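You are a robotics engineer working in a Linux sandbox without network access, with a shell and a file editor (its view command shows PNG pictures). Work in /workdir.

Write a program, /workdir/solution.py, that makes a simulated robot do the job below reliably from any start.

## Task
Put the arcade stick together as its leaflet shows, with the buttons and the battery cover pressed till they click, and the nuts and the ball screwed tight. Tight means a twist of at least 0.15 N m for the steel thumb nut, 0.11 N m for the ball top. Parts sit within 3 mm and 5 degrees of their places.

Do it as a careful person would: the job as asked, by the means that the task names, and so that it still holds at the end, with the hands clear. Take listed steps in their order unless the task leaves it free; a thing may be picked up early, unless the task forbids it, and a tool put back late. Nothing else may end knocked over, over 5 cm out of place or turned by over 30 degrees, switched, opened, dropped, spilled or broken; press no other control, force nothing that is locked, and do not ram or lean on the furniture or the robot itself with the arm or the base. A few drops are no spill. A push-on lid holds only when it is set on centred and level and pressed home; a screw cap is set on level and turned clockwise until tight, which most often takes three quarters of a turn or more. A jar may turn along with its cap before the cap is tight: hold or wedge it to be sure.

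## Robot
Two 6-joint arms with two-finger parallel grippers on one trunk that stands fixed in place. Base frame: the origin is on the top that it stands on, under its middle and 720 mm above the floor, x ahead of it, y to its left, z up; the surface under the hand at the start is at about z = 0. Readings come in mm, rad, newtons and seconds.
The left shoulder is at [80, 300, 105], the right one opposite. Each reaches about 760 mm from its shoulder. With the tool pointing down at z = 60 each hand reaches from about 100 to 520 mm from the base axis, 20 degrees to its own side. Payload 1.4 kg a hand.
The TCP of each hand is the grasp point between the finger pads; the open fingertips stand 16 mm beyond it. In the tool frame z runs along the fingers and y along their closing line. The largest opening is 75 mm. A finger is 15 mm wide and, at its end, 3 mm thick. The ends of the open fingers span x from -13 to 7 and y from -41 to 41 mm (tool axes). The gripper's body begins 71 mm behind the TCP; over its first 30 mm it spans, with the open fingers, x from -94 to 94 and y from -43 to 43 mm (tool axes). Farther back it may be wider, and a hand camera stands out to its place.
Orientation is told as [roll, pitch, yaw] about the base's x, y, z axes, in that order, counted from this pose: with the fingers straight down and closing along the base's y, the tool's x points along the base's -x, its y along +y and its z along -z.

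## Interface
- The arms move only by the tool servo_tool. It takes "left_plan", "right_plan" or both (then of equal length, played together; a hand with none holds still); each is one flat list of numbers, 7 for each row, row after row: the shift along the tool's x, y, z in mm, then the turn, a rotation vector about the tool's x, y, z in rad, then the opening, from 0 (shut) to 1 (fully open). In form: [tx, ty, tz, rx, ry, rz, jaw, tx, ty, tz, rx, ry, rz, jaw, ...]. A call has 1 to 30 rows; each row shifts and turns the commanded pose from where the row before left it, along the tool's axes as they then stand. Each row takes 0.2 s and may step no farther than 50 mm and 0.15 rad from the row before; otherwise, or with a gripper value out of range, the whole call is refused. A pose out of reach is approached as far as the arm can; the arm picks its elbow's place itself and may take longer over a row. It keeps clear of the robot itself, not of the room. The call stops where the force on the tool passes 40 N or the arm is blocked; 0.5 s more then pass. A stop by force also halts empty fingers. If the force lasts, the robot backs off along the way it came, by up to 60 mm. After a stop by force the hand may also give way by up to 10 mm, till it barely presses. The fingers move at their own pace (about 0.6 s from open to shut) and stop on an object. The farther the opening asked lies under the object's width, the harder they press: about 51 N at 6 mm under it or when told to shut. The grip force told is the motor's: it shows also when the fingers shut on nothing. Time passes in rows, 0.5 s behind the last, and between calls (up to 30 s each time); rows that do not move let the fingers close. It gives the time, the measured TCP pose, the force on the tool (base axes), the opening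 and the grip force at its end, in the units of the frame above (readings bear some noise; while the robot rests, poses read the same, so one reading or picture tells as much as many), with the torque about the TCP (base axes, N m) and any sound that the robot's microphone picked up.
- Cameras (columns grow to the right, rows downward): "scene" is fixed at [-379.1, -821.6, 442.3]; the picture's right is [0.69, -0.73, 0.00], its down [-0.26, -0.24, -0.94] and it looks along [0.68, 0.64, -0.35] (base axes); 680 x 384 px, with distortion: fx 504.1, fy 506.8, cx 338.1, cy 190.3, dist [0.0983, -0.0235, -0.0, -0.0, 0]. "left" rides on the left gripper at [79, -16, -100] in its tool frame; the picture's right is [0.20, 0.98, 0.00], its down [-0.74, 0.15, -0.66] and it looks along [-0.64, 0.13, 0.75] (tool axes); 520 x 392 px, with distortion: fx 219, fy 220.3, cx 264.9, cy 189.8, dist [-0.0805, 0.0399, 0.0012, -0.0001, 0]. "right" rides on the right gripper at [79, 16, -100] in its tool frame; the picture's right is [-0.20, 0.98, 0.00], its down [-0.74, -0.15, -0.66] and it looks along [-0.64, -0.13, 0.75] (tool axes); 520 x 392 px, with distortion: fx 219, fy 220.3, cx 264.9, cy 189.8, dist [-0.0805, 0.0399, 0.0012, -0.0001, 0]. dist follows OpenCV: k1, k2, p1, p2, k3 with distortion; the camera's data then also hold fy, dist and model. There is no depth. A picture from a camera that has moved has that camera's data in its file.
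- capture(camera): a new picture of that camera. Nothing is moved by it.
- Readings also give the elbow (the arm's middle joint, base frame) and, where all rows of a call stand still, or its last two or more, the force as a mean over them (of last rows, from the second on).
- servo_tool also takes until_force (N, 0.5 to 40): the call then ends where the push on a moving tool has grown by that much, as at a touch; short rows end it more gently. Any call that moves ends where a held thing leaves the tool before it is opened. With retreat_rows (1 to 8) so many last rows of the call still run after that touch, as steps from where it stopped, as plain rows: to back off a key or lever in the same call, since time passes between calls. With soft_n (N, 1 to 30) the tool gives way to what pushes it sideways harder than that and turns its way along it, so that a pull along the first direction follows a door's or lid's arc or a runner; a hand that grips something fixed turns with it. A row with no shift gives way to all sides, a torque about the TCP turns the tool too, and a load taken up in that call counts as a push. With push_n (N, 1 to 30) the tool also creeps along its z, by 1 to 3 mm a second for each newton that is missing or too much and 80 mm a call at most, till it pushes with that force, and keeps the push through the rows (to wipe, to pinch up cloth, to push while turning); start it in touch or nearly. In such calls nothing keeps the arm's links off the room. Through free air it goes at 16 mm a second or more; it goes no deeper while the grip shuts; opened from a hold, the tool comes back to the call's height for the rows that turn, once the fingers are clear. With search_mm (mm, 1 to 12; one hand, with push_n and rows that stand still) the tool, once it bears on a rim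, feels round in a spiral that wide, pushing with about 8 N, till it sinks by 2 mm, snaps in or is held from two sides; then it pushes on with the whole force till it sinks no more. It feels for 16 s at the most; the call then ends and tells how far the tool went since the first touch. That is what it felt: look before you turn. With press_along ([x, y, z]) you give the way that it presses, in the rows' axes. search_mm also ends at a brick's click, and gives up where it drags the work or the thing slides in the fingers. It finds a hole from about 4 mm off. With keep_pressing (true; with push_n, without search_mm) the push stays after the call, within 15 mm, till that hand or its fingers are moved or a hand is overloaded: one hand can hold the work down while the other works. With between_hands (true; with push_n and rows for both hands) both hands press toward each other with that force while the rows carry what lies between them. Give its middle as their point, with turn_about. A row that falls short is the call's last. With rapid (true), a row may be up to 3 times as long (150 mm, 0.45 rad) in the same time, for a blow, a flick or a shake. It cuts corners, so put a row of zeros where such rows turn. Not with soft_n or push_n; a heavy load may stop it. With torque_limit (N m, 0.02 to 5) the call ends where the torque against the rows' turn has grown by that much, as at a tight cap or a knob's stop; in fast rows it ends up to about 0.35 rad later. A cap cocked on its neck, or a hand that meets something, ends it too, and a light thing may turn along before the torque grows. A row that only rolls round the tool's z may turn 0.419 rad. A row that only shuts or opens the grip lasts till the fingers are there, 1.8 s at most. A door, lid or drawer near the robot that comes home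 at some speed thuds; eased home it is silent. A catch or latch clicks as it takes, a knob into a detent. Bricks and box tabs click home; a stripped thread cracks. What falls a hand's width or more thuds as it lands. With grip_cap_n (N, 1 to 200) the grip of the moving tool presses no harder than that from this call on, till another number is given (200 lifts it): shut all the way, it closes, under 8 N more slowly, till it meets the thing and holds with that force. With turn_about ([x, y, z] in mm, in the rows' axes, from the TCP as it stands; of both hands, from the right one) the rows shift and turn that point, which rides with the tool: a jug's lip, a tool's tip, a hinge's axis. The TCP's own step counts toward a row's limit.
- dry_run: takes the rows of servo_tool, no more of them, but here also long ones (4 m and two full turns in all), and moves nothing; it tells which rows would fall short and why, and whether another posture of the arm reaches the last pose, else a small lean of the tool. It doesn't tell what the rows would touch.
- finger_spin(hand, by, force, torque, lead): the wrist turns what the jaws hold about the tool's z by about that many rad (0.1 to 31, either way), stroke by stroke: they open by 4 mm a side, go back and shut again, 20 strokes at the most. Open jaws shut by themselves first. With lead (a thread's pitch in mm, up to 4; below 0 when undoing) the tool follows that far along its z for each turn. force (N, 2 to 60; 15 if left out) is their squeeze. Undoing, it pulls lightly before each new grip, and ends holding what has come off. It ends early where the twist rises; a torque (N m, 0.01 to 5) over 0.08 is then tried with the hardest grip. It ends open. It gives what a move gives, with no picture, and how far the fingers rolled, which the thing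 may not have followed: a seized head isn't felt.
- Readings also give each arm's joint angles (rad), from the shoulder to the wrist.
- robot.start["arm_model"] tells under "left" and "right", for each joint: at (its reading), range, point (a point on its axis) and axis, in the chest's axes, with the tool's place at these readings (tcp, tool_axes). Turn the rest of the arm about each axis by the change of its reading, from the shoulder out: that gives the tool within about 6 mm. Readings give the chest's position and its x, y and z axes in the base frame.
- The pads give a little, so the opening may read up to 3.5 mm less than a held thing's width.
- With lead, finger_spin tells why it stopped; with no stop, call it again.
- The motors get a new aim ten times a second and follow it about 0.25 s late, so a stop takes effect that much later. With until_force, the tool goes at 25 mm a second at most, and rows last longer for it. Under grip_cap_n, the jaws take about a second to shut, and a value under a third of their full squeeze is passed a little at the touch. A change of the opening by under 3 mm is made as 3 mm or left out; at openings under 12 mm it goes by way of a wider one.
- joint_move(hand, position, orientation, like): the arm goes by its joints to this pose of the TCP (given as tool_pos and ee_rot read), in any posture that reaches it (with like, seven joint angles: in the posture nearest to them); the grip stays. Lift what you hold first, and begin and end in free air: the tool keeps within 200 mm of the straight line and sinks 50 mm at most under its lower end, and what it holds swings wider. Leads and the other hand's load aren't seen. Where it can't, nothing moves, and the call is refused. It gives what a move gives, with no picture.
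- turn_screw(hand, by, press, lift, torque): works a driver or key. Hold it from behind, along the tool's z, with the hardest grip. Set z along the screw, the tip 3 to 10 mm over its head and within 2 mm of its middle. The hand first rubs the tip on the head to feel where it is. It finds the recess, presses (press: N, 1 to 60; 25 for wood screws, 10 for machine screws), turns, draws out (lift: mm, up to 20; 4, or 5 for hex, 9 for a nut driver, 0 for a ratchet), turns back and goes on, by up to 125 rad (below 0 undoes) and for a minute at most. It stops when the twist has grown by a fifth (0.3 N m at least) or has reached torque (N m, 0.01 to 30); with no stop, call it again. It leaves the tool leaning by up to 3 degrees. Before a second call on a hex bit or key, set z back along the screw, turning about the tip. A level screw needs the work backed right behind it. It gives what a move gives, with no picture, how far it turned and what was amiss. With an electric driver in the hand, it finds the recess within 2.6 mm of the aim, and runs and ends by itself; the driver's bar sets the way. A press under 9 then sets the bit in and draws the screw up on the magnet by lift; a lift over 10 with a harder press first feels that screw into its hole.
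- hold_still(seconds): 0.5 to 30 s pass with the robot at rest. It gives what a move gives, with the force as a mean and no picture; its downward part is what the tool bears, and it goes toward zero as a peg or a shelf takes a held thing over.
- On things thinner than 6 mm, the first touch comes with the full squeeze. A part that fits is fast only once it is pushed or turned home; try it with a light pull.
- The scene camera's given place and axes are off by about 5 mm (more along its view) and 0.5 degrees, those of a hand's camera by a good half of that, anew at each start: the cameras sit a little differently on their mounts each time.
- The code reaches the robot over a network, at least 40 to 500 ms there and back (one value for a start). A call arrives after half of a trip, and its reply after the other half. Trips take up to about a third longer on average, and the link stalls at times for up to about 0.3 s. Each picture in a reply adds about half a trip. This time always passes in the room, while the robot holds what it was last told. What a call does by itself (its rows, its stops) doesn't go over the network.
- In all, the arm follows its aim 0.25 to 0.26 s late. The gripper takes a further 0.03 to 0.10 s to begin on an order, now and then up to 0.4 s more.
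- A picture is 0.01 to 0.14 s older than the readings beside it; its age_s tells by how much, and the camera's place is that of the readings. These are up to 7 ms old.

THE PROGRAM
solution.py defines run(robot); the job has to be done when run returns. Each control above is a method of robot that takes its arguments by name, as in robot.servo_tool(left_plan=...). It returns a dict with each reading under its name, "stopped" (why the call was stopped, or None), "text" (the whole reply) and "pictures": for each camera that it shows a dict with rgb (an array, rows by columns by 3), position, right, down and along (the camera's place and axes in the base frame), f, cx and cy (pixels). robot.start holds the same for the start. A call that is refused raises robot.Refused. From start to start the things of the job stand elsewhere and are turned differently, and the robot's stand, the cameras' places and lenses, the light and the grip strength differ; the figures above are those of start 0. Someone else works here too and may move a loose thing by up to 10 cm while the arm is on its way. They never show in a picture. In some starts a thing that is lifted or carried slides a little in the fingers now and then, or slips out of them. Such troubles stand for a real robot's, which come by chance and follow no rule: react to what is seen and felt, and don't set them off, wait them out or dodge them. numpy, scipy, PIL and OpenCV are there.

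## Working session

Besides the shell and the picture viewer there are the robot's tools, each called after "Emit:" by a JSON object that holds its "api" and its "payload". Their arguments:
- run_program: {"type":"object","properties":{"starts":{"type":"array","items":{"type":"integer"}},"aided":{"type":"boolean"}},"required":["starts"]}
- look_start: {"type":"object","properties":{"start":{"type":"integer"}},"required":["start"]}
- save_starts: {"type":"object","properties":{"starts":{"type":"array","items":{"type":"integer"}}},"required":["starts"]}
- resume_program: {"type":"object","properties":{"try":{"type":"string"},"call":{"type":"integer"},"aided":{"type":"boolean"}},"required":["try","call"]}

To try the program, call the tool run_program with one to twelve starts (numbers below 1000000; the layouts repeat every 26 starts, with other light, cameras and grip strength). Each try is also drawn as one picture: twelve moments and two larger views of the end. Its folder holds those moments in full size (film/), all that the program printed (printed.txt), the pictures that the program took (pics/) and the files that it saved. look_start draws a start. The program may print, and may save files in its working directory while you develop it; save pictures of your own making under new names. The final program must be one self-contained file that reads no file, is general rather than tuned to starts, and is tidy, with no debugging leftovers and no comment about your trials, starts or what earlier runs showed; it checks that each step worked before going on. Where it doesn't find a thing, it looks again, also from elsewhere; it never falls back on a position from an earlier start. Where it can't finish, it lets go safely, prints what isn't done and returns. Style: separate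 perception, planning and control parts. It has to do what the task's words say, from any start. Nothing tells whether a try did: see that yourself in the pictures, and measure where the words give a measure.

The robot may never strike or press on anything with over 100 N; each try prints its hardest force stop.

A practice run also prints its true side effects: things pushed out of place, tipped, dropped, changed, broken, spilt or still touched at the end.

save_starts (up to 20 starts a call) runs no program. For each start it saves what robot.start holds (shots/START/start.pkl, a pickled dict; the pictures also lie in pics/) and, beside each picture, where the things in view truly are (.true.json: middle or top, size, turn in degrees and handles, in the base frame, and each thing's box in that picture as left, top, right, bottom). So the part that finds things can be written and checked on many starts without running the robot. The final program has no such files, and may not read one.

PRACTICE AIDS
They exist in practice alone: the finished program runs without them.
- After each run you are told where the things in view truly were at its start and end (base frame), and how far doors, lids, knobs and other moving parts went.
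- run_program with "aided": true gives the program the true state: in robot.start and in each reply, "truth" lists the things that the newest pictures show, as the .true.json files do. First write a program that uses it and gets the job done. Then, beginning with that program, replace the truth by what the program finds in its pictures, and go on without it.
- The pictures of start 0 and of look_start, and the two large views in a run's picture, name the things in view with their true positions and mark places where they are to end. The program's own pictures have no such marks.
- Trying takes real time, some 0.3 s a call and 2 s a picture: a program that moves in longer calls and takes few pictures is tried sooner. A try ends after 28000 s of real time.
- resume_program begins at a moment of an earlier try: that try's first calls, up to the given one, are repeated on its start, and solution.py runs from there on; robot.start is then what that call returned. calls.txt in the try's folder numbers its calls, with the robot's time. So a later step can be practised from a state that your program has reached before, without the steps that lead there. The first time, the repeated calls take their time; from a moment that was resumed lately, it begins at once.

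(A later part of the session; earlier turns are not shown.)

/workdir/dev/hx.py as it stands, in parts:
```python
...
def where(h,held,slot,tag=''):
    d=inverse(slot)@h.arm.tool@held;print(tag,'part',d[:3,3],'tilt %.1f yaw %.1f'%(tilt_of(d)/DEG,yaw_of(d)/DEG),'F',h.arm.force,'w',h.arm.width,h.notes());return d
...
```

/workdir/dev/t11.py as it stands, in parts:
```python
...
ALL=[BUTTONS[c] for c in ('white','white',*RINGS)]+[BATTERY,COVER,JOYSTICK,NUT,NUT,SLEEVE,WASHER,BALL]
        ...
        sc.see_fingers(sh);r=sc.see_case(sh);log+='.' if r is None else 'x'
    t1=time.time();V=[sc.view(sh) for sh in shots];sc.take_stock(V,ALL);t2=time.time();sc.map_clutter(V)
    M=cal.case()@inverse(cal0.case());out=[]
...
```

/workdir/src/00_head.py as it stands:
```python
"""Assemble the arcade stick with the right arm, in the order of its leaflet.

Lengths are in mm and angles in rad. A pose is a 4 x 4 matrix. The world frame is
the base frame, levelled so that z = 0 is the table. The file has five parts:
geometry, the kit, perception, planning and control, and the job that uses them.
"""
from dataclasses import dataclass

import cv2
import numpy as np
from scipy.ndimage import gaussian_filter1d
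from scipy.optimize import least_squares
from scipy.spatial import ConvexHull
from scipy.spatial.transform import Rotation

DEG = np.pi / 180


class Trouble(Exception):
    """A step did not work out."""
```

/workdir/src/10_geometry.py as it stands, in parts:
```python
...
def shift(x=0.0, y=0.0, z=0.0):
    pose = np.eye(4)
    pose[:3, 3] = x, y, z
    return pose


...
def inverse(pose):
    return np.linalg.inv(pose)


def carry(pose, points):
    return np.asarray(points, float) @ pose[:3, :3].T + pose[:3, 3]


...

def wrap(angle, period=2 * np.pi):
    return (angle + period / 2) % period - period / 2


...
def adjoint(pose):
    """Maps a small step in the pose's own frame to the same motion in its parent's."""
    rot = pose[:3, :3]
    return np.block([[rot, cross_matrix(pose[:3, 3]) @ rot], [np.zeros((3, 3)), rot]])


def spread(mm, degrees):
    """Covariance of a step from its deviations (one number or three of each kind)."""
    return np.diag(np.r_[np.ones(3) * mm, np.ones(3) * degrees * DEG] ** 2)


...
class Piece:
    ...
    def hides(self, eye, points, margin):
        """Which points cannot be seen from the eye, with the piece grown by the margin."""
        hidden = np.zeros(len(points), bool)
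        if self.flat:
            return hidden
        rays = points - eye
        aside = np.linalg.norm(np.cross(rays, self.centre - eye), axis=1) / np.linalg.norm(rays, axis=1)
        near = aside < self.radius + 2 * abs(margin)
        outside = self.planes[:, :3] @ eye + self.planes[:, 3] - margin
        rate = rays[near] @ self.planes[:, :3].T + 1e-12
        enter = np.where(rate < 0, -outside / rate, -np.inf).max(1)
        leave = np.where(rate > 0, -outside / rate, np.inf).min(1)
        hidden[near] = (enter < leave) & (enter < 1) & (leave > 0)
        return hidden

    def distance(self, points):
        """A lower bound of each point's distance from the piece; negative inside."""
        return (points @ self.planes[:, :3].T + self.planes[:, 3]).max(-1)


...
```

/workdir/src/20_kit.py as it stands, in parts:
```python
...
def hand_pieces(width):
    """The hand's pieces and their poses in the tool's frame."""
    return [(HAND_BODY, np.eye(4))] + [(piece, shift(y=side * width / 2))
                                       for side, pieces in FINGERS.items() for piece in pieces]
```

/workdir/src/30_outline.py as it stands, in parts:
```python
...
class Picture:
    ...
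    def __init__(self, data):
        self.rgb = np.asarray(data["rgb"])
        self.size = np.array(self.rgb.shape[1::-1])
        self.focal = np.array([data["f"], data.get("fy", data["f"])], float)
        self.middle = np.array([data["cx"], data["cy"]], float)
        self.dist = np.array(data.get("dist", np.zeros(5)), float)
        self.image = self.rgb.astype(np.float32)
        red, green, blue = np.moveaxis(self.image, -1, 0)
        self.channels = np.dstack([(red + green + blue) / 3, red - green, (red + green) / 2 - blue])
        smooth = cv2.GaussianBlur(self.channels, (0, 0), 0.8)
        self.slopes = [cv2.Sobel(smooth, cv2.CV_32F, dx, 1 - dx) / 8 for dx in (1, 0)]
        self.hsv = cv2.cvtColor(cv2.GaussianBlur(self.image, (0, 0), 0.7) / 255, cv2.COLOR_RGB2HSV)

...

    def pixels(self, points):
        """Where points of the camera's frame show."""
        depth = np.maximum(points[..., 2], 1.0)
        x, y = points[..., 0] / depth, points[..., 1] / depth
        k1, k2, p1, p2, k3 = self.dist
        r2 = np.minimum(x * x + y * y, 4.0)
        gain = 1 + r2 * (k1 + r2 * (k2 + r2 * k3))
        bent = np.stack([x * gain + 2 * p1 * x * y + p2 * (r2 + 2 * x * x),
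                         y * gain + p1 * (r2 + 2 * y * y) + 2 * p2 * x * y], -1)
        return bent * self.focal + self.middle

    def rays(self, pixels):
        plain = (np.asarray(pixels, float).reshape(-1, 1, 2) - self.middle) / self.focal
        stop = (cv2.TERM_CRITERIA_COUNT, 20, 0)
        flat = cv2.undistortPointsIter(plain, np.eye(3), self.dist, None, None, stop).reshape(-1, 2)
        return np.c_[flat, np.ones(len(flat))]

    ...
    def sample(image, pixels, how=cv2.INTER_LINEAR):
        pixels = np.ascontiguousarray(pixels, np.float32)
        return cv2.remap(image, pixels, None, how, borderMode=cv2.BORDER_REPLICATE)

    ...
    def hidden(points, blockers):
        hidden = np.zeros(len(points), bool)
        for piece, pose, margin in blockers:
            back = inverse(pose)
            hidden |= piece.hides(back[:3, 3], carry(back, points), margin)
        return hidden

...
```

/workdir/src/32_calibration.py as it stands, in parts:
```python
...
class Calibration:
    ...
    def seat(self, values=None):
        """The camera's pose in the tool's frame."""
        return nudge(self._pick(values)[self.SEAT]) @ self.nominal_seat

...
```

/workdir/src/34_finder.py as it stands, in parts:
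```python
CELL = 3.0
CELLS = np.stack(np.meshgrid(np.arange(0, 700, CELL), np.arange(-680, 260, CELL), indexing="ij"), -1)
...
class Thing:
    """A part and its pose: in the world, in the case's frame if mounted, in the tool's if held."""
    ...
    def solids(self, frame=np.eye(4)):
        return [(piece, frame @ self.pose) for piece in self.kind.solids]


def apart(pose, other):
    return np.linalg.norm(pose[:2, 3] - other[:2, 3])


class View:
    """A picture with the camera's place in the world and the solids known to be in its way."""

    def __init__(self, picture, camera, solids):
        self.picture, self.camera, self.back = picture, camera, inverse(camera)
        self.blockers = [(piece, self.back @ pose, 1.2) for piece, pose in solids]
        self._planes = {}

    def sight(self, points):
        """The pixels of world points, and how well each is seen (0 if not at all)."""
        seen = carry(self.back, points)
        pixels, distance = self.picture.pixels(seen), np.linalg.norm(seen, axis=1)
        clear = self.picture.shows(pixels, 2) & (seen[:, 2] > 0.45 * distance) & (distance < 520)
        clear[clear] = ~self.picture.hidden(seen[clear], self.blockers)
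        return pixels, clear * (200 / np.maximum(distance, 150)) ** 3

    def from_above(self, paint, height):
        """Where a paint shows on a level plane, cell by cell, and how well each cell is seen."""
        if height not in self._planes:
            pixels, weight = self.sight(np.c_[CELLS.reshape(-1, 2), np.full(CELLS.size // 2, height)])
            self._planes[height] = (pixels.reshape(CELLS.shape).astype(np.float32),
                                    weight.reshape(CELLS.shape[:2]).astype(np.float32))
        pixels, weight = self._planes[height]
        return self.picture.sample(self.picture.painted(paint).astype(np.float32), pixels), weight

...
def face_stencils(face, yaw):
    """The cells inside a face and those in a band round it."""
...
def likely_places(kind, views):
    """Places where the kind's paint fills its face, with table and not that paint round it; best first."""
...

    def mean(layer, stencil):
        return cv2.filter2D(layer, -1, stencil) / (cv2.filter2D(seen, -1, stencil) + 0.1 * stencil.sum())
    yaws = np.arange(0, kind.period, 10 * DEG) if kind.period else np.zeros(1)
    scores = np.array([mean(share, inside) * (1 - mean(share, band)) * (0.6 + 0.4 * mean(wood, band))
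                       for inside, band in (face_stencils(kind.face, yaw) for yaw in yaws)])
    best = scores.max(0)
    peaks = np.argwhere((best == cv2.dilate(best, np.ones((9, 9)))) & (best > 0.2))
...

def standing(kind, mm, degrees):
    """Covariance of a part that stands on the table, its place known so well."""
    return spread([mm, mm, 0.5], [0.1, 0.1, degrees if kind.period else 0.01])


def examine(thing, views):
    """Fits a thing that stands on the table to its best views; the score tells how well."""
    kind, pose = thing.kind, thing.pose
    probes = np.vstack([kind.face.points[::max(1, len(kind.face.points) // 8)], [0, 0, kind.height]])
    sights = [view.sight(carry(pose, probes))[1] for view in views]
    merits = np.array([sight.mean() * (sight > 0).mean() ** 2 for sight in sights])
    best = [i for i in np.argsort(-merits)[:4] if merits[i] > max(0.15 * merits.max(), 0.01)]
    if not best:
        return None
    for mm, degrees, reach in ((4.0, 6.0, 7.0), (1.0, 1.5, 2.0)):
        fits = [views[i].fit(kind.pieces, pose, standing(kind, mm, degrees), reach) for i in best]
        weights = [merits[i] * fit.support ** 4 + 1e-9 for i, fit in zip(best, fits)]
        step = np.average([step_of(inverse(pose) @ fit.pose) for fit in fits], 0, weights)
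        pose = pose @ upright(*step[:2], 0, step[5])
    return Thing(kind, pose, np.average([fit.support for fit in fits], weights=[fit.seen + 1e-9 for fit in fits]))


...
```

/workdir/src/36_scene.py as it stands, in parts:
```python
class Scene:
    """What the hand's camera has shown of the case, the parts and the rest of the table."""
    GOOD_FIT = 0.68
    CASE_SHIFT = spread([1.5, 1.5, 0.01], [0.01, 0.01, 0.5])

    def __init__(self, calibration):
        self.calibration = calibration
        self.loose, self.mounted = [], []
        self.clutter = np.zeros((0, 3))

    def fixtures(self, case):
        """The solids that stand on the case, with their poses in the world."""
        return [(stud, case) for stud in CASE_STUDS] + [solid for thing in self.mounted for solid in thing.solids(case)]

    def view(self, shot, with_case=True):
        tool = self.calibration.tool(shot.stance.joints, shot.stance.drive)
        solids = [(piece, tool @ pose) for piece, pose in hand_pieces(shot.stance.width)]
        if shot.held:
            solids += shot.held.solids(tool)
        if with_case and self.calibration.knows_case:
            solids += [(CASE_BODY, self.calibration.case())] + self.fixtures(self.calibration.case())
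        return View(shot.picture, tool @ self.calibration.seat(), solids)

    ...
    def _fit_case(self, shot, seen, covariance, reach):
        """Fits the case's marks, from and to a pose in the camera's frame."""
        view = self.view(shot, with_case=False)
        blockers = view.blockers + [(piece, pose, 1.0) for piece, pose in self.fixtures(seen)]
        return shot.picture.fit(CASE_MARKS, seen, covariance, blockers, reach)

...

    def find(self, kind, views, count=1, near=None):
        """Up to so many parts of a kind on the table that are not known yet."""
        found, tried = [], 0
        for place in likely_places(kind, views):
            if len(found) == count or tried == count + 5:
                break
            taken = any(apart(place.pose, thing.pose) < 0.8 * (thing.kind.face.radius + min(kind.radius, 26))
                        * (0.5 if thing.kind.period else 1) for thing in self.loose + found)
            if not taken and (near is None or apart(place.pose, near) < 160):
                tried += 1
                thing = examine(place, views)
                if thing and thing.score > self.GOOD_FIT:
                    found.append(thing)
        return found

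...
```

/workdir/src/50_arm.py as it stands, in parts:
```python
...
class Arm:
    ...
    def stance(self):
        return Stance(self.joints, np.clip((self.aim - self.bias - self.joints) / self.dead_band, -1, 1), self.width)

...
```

View /workdir/tmp/m1.png

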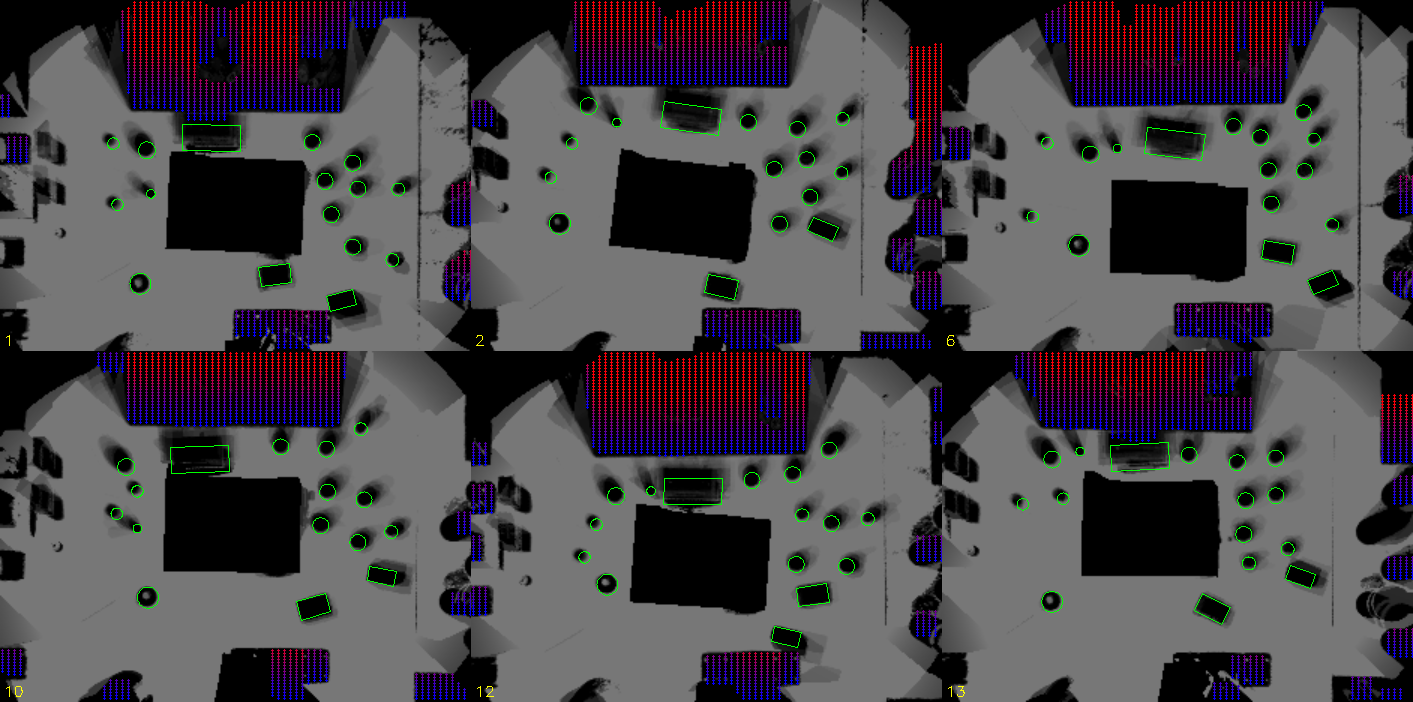

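```bash
cd /workdir; python - <<'E'
p='src/10_geometry.py';s=open(p).read()
s=s.replace('''        rays = points - eye
        aside = np.linalg.norm(np.cross(rays, self.centre - eye), axis=1) / np.linalg.norm(rays, axis=1)
        near = aside < self.radius + 2 * abs(margin)
        outside = self.planes[:, :3] @ eye + self.planes[:, 3] - margin
        rate = rays[near] @ self.planes[:, :3].T + 1e-12
        enter = np.where(rate < 0, -outside / rate, -np.inf).max(1)
        leave = np.where(rate > 0, -outside / rate, np.inf).min(1)
        hidden[near] = (enter < leave) & (enter < 1) & (leave > 0)
        return hidden
''','''        rays, middle = points - eye, self.centre - eye
        aside = middle @ middle - (rays @ middle) ** 2 / np.einsum("ij,ij->i", rays, rays)
        near = aside < (self.radius + 2 * abs(margin)) ** 2
        if near.any():
            rate = self.planes[:, :3] @ rays[near].T + 1e-12
            cross = (margin - self.planes[:, :3] @ eye - self.planes[:, 3])[:, None] / rate
            enter, leave = np.where(rate < 0, cross, -np.inf).max(0), np.where(rate > 0, cross, np.inf).min(0)
            hidden[near] = (enter < leave) & (enter < 1) & (leave > 0)
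        return hidden
''')
s=s.replace('''        return (points @ self.planes[:, :3].T + self.planes[:, 3]).max(-1)
''','''        return (self.planes[:, :3] @ points.T + self.planes[:, 3:]).max(0)

    @cached_property
    def lid(self):
        """Points on the piece's top, a few mm apart."""
        top = self.points[:, 2].max()
        rim = self.points[self.points[:, 2] > top - 0.35 * np.ptp(self.points[:, 2])]
        low, high = rim.min(0), rim.max(0)
        grid = np.stack(np.meshgrid(*(np.linspace(low[i], high[i], int((high[i] - low[i]) / 6) + 2) for i in (0, 1)),
                                    top - 0.01), -1).reshape(-1, 3)
        return np.vstack([rim[::1 + len(rim) // 40], grid[self.distance(grid) < 0.5]])
''')
s=s.replace('''def wrap(angle''','''def apart(pose, other):
    """The distance of two poses as seen from above."""
    return np.linalg.norm(pose[:2, 3] - other[:2, 3])


def wrap(angle''')
open(p,'w').write(s)
p='src/00_head.py';s=open(p).read()
s=s.replace('from dataclasses import dataclass\n','from dataclasses import dataclass\nfrom functools import cached_property\n')
open(p,'w').write(s)

p='src/30_outline.py';s=open(p).read()
a=s.index('        self.hsv =');b=s.index('    def pixels')
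s=s[:a]+'''        self.hsv = cv2.split(cv2.cvtColor(cv2.GaussianBlur(self.image, (0, 0), 0.7) / 255, cv2.COLOR_RGB2HSV))
        self._painted = {}

    def painted(self, paint):
        """Which pixels show a paint: 255 where they do, else 0."""
        if paint not in self._painted:
            (hue, leeway, saturation, brightness), (h, s, v) = PAINTS[paint], self.hsv
            self._painted[paint] = np.uint8(255) * ((180 - np.abs(np.abs(h - hue) - 180) <= leeway)
                                                    & (s >= saturation[0]) & (s <= saturation[1])
                                                    & (v >= brightness[0]) & (v <= brightness[1] + 1e-3))
        return self._painted[paint]

'''+s[b:]
open(p,'w').write(s)

p='src/34_finder.py';s=open(p).read()
s=s.replace("self.picture.sample(self.picture.painted(paint).astype(np.float32), pixels), weight","self.picture.sample(self.picture.painted(paint), pixels) / np.float32(255), weight")
a=s.index('def apart');b=s.index('class View')
s=s[:a]+s[b:]
s=s.replace('''    def mean(layer, stencil):
        return cv2.filter2D(layer, -1, stencil) / (cv2.filter2D(seen, -1, stencil) + 0.1 * stencil.sum())
    yaws = np.arange(0, kind.period, 10 * DEG) if kind.period else np.zeros(1)
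    scores = np.array([mean(share, inside) * (1 - mean(share, band)) * (0.6 + 0.4 * mean(wood, band))
                       for inside, band in (face_stencils(kind.face, yaw) for yaw in yaws)])
''','''    def means(stencil, *layers):
        total = cv2.filter2D(seen, -1, stencil) + 0.1 * stencil.sum()
        return [cv2.filter2D(layer, -1, stencil) / total for layer in layers]

    def likeness(inside, band):
        (filled,), (spilled, table) = means(inside, share), means(band, share, wood)
        return filled * (1 - spilled) * (0.6 + 0.4 * table)
    yaws = np.arange(0, kind.period, 12 * DEG) if kind.period else np.zeros(1)
    scores = np.array([likeness(*face_stencils(kind.face, yaw)) for yaw in yaws])
''')
s=s.replace('''def examine(thing, views):
    """Fits a thing that stands on the table to its best views; the score tells how well."""''','''def examine(thing, views, least=0.01):
    """Fits a thing that stands on the table to its best views and scores it; None if none shows it well."""''').replace("max(0.15 * merits.max(), 0.01)","max(0.15 * merits.max(), least)")
open(p,'w').write(s)

p='src/36_scene.py';s=open(p).read()
s=s.replace("    GOOD_FIT = 0.68\n","    FAIR_FIT, SURE_FIT = 0.62, 0.8\n")
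a=s.index('    def view(self');b=s.index('    # ---')
s=s[:a]+'''    def standing(self, but=None):
        """The solids of the case, of what is on it and of the loose parts, with their poses in the world."""
        case = self.calibration.case()
        loose = [solid for thing in self.loose if thing is not but for solid in thing.solids()]
        return [(CASE_BODY, case)] + self.fixtures(case) + loose

    def view(self, shot, solids=None):
        """A shot's view, hidden by the hand and the given solids, or else by the case with what is on it."""
        if solids is None:
            solids = [(CASE_BODY, self.calibration.case())] + self.fixtures(self.calibration.case())
        tool = self.calibration.tool(shot.stance.joints, shot.stance.drive)
        hand = [(piece, tool @ pose) for piece, pose in hand_pieces(shot.stance.width)]
        held = shot.held.solids(tool) if shot.held else []
        return View(shot.picture, tool @ self.calibration.seat(), [*hand, *held, *solids])

'''+s[b:]
s=s.replace("self.view(shot, with_case=False)","self.view(shot, ())")
a=s.index('    def find(self')
s=s[:a]+'''    def find(self, kind, views, count=1):
        """Up to so many parts of a kind that stand on the table and are not known yet; best first."""
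        found = []
        for place in likely_places(kind, views):
            if sum(thing.score > self.SURE_FIT for thing in found) == count or len(found) == count + 4:
                break
            if not any(thing.covers(place) for thing in self.loose + found):
                found += filter(None, [examine(place, views)])
        return sorted((thing for thing in found if thing.score > self.FAIR_FIT), key=lambda thing: -thing.score)[:count]

    def take_stock(self, shots, kinds):
        """Checks the known parts that show, and looks for the missing ones; tells whether much has changed."""
        views, changed = [self.view(shot) for shot in shots], False
        for thing in list(self.loose):
            others = [solid for other in self.loose if other is not thing for solid in other.solids()
                      if apart(other.pose, thing.pose) < 120]
            again = examine(thing, [view.behind(others) for view in views], 0.2)
            if again and again.score > self.FAIR_FIT:
                changed |= apart(again.pose, thing.pose) > 5
                thing.pose = again.pose
            elif again and again.score < 0.5:
                self.loose.remove(thing)
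                changed = True
        for kind in dict.fromkeys(kinds):
            missing = kinds.count(kind) - sum(thing.kind is kind for thing in self.loose)
            found = self.find(kind, views, missing) if missing > 0 else []
            self.loose += found
            changed |= bool(found)
        return changed

    def map_clutter(self, shots):
        """Takes whatever hides a wide patch of the table for a slope that rises away from the robot."""
        layers = [self.view(shot, self.standing()).from_above("wood", 0.0) for shot in shots]
        seen = sum(weight for _, weight in layers) > 0
        bare = np.any([shown * weight > 0.04 for shown, weight in layers], 0)
        covered = cv2.morphologyEx((seen & ~bare).astype(np.uint8), cv2.MORPH_CLOSE, np.ones((3, 3)))
        covered = cv2.morphologyEx(covered, cv2.MORPH_OPEN, np.ones((15, 15)))
        height = np.zeros(covered.shape)
        for i in range(1, len(height)):
            height[i] = covered[i] * (height[i - 1] + 2.1 * CELL)
        cells, height = CELLS[::2, ::4].reshape(-1, 2), height[::2, ::4].ravel()
        self.clutter = np.vstack([np.c_[cells, np.full(len(cells), z)][height >= z] for z in np.arange(5, 260, 15.0)])

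    # ------------------------------------------------------------------ the part in the hand

    def see_grasped(self, shot, thing):
        """The part in the tool's frame, from a picture in which it is gripped and still stands on the table."""
        fit = self.view(shot).fit(thing.kind.pieces, thing.pose, standing(thing.kind, 2.0, 2.0, 0.2), 4.0)
        tool = self.calibration.tool(shot.stance.joints, shot.stance.drive)
        return Thing(thing.kind, inverse(tool) @ fit.pose, fit.support)

    def see_held(self, shot):
        """The held part again; it keeps its old pose unless it has plainly slid in the fingers."""
        held, tool = shot.held, self.calibration.tool(shot.stance.joints, shot.stance.drive)
        view, to_part = self.view(shot, ()), adjoint(inverse(held.pose))
        fit = view.fit(held.kind.pieces, tool @ held.pose, to_part @ spread([0.7, 0.3, 0.7], 0.5) @ to_part.T, 3.0)
        middle = [0, 0, held.kind.height / 2]
        was, now = (view.picture.pixels(carry(view.back @ pose, middle)) for pose in (tool @ held.pose, fit.pose))
        if fit.support > 0.8 * held.score and np.linalg.norm(now - was) < 1.5:
            return held
        loose, pose = to_part @ spread([2.0, 0.3, 4.0], [0.5, 5.0, 0.5]) @ to_part.T, tool @ held.pose
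        for reach in (16.0, 3.0):
            fit = view.fit(held.kind.pieces, pose, loose, reach)
            pose = fit.pose
        return Thing(held.kind, inverse(tool) @ pose, fit.support)

    def see_mounted(self, shot, case, thing, mm):
        """A part on the case, fitted to a picture that shows the case at the given pose."""
        view = self.view(shot, [(CASE_BODY, case @ shift(z=-1.0))] + self.fixtures(case))
        fit = view.fit(thing.kind.pieces, case @ thing.pose, standing(thing.kind, mm, mm, 0.1), 3.0)
        return Thing(thing.kind, inverse(case) @ fit.pose, fit.support)
'''
open(p,'w').write(s)

p='src/34_finder.py';s=open(p).read()
s=s.replace('''        return [(piece, frame @ self.pose) for piece in self.kind.solids]
''','''        return [(piece, frame @ self.pose) for piece in self.kind.solids]

    def covers(self, other):
        """Whether the middle of another thing lies within this one, or nearly."""
        x, y, _ = carry(inverse(self.pose), other.pose[:3, 3])
        return (np.abs([x, y]) < np.abs(self.kind.face.points[:, :2]).max(0) + 8).all()
''')
s=s.replace('''    def sight(self, points):''','''    def behind(self, solids):
        """The same view with more solids in its way."""
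        view = View(self.picture, self.camera, solids)
        view.blockers += self.blockers
        return view

    def sight(self, points):''')
s=s.replace('''def standing(kind, mm, degrees):
    """Covariance of a part that stands on the table, its place known so well."""
    return spread([mm, mm, 0.5],''','''def standing(kind, mm, degrees, height=0.5):
    """Covariance of a part that stands upright, its place known so well."""
    return spread([mm, mm, height],''')
s=s.replace("def standing(","def upright_spread(").replace("standing(kind, mm, degrees), reach","upright_spread(kind, mm, degrees), reach")
open(p,'w').write(s)
p='src/36_scene.py';s=open(p).read()
s=s.replace("standing(thing.kind,","upright_spread(thing.kind,")
open(p,'w').write(s)
p='dev/t11.py';s=open(p).read()
s=s.replace("sc.take_stock(V,ALL)","sc.take_stock(shots,ALL)").replace("sc.map_clutter(V)","sc.map_clutter(shots)")
open(p,'w').write(s)
E
export OMP_NUM_THREADS=1;python dev/t11.py 1 2 6 10 12 13 > tmp/a.txt 2>&1 & python dev/t11.py 17 20 23 24 25 | cut -c1-60,150-; wait; cut -c1-60,150- tmp/a.txt
```

```text
17 ....xxxxxx xx.x xxxxxxxx places 1 16 t 5 9 1 whi0.88 whi090 sha0.96 dus0.91 bal0.99
20 ....xxxxxx x..x xxxxxxxx places 1 16 t 2 10 2 whi0.88 whi.92 sha0.97 dus0.91 bal0.97
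23 ....xxxxxx x..x xxxxxxxx places 1 16 t 5 11 2 whi0.95 whi.95 sha0.88 dus0.91 bal0.99
24 ......xxxx ...xxx xxxxxxxx places 1 16 t 5 7 1 whi0.95 wh0.95 sha0.94 dus0.88 bal1.00
25 ....xxxxxx xx.x xxxxxxxx places 1 16 t 3 6 1 whi0.86 whi096 sha0.88 dus0.91 bal0.97
1 ....xxxxxx xxxx xxxxxxxx places 1 16 t 5 11 1 whi0.94 whi097 sha0.91 dus0.93 bal0.99
2 ....xxxxxx ...x xxxxxxxx places 1 16 t 3 12 2 whi0.88 whi096 sha0.99 dus0.92 bal0.97
6 ....xxxxxx xx.x xxxxxxxx places 1 16 t 6 9 1 whi0.94 whi0.7 sha1.00 dus0.93 bal0.99
10 ...xxxxxxx .xx xxxxxxxx places 1 16 t 4 7 1 whi0.89 whi0.2 sha0.88 dus0.88 bal0.97!!999@[470.   9.]
12 ....xxxxxx xx.x xxxxxxxx places 1 16 t 2 6 1 whi0.85 whi096 sha0.97 dus0.92 bal0.95!!999@[412. -28.]
13 ....xxxxxx ...x xxxxxxxx places 1 16 t 2 6 1 whi0.86 whi094 sha0.88 dus0.88 bal0.97
```

```bash
cd /workdir; ls; ls src dev; wc -l src/*
```

```text
dev
pics
runs
shots
solution.py
src
start0
tmp
dev:
__pycache__
ba0.py
ba1.py
ba2.py
cal1.py
cam0.py
exp0.py
fing.py
geo1.py
hx.py
id1.py
kin.py
kin0.py
lib.py
mont.py
noise.py
shp.py
sv.py
t1.py
t10.py
t11.py
t2.py
t3.py
t4.py
t5.py
t6.py
t7.py
t8.py
t9.py
v1.py

src:
00_head.py
10_geometry.py
20_kit.py
30_outline.py
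32_calibration.py
34_finder.py
36_scene.py
50_arm.py
   23 src/00_head.py
  181 src/10_geometry.py
   94 src/20_kit.py
  166 src/30_outline.py
  162 src/32_calibration.py
  139 src/34_finder.py
  163 src/36_scene.py
   75 src/50_arm.py
 1003 total
```

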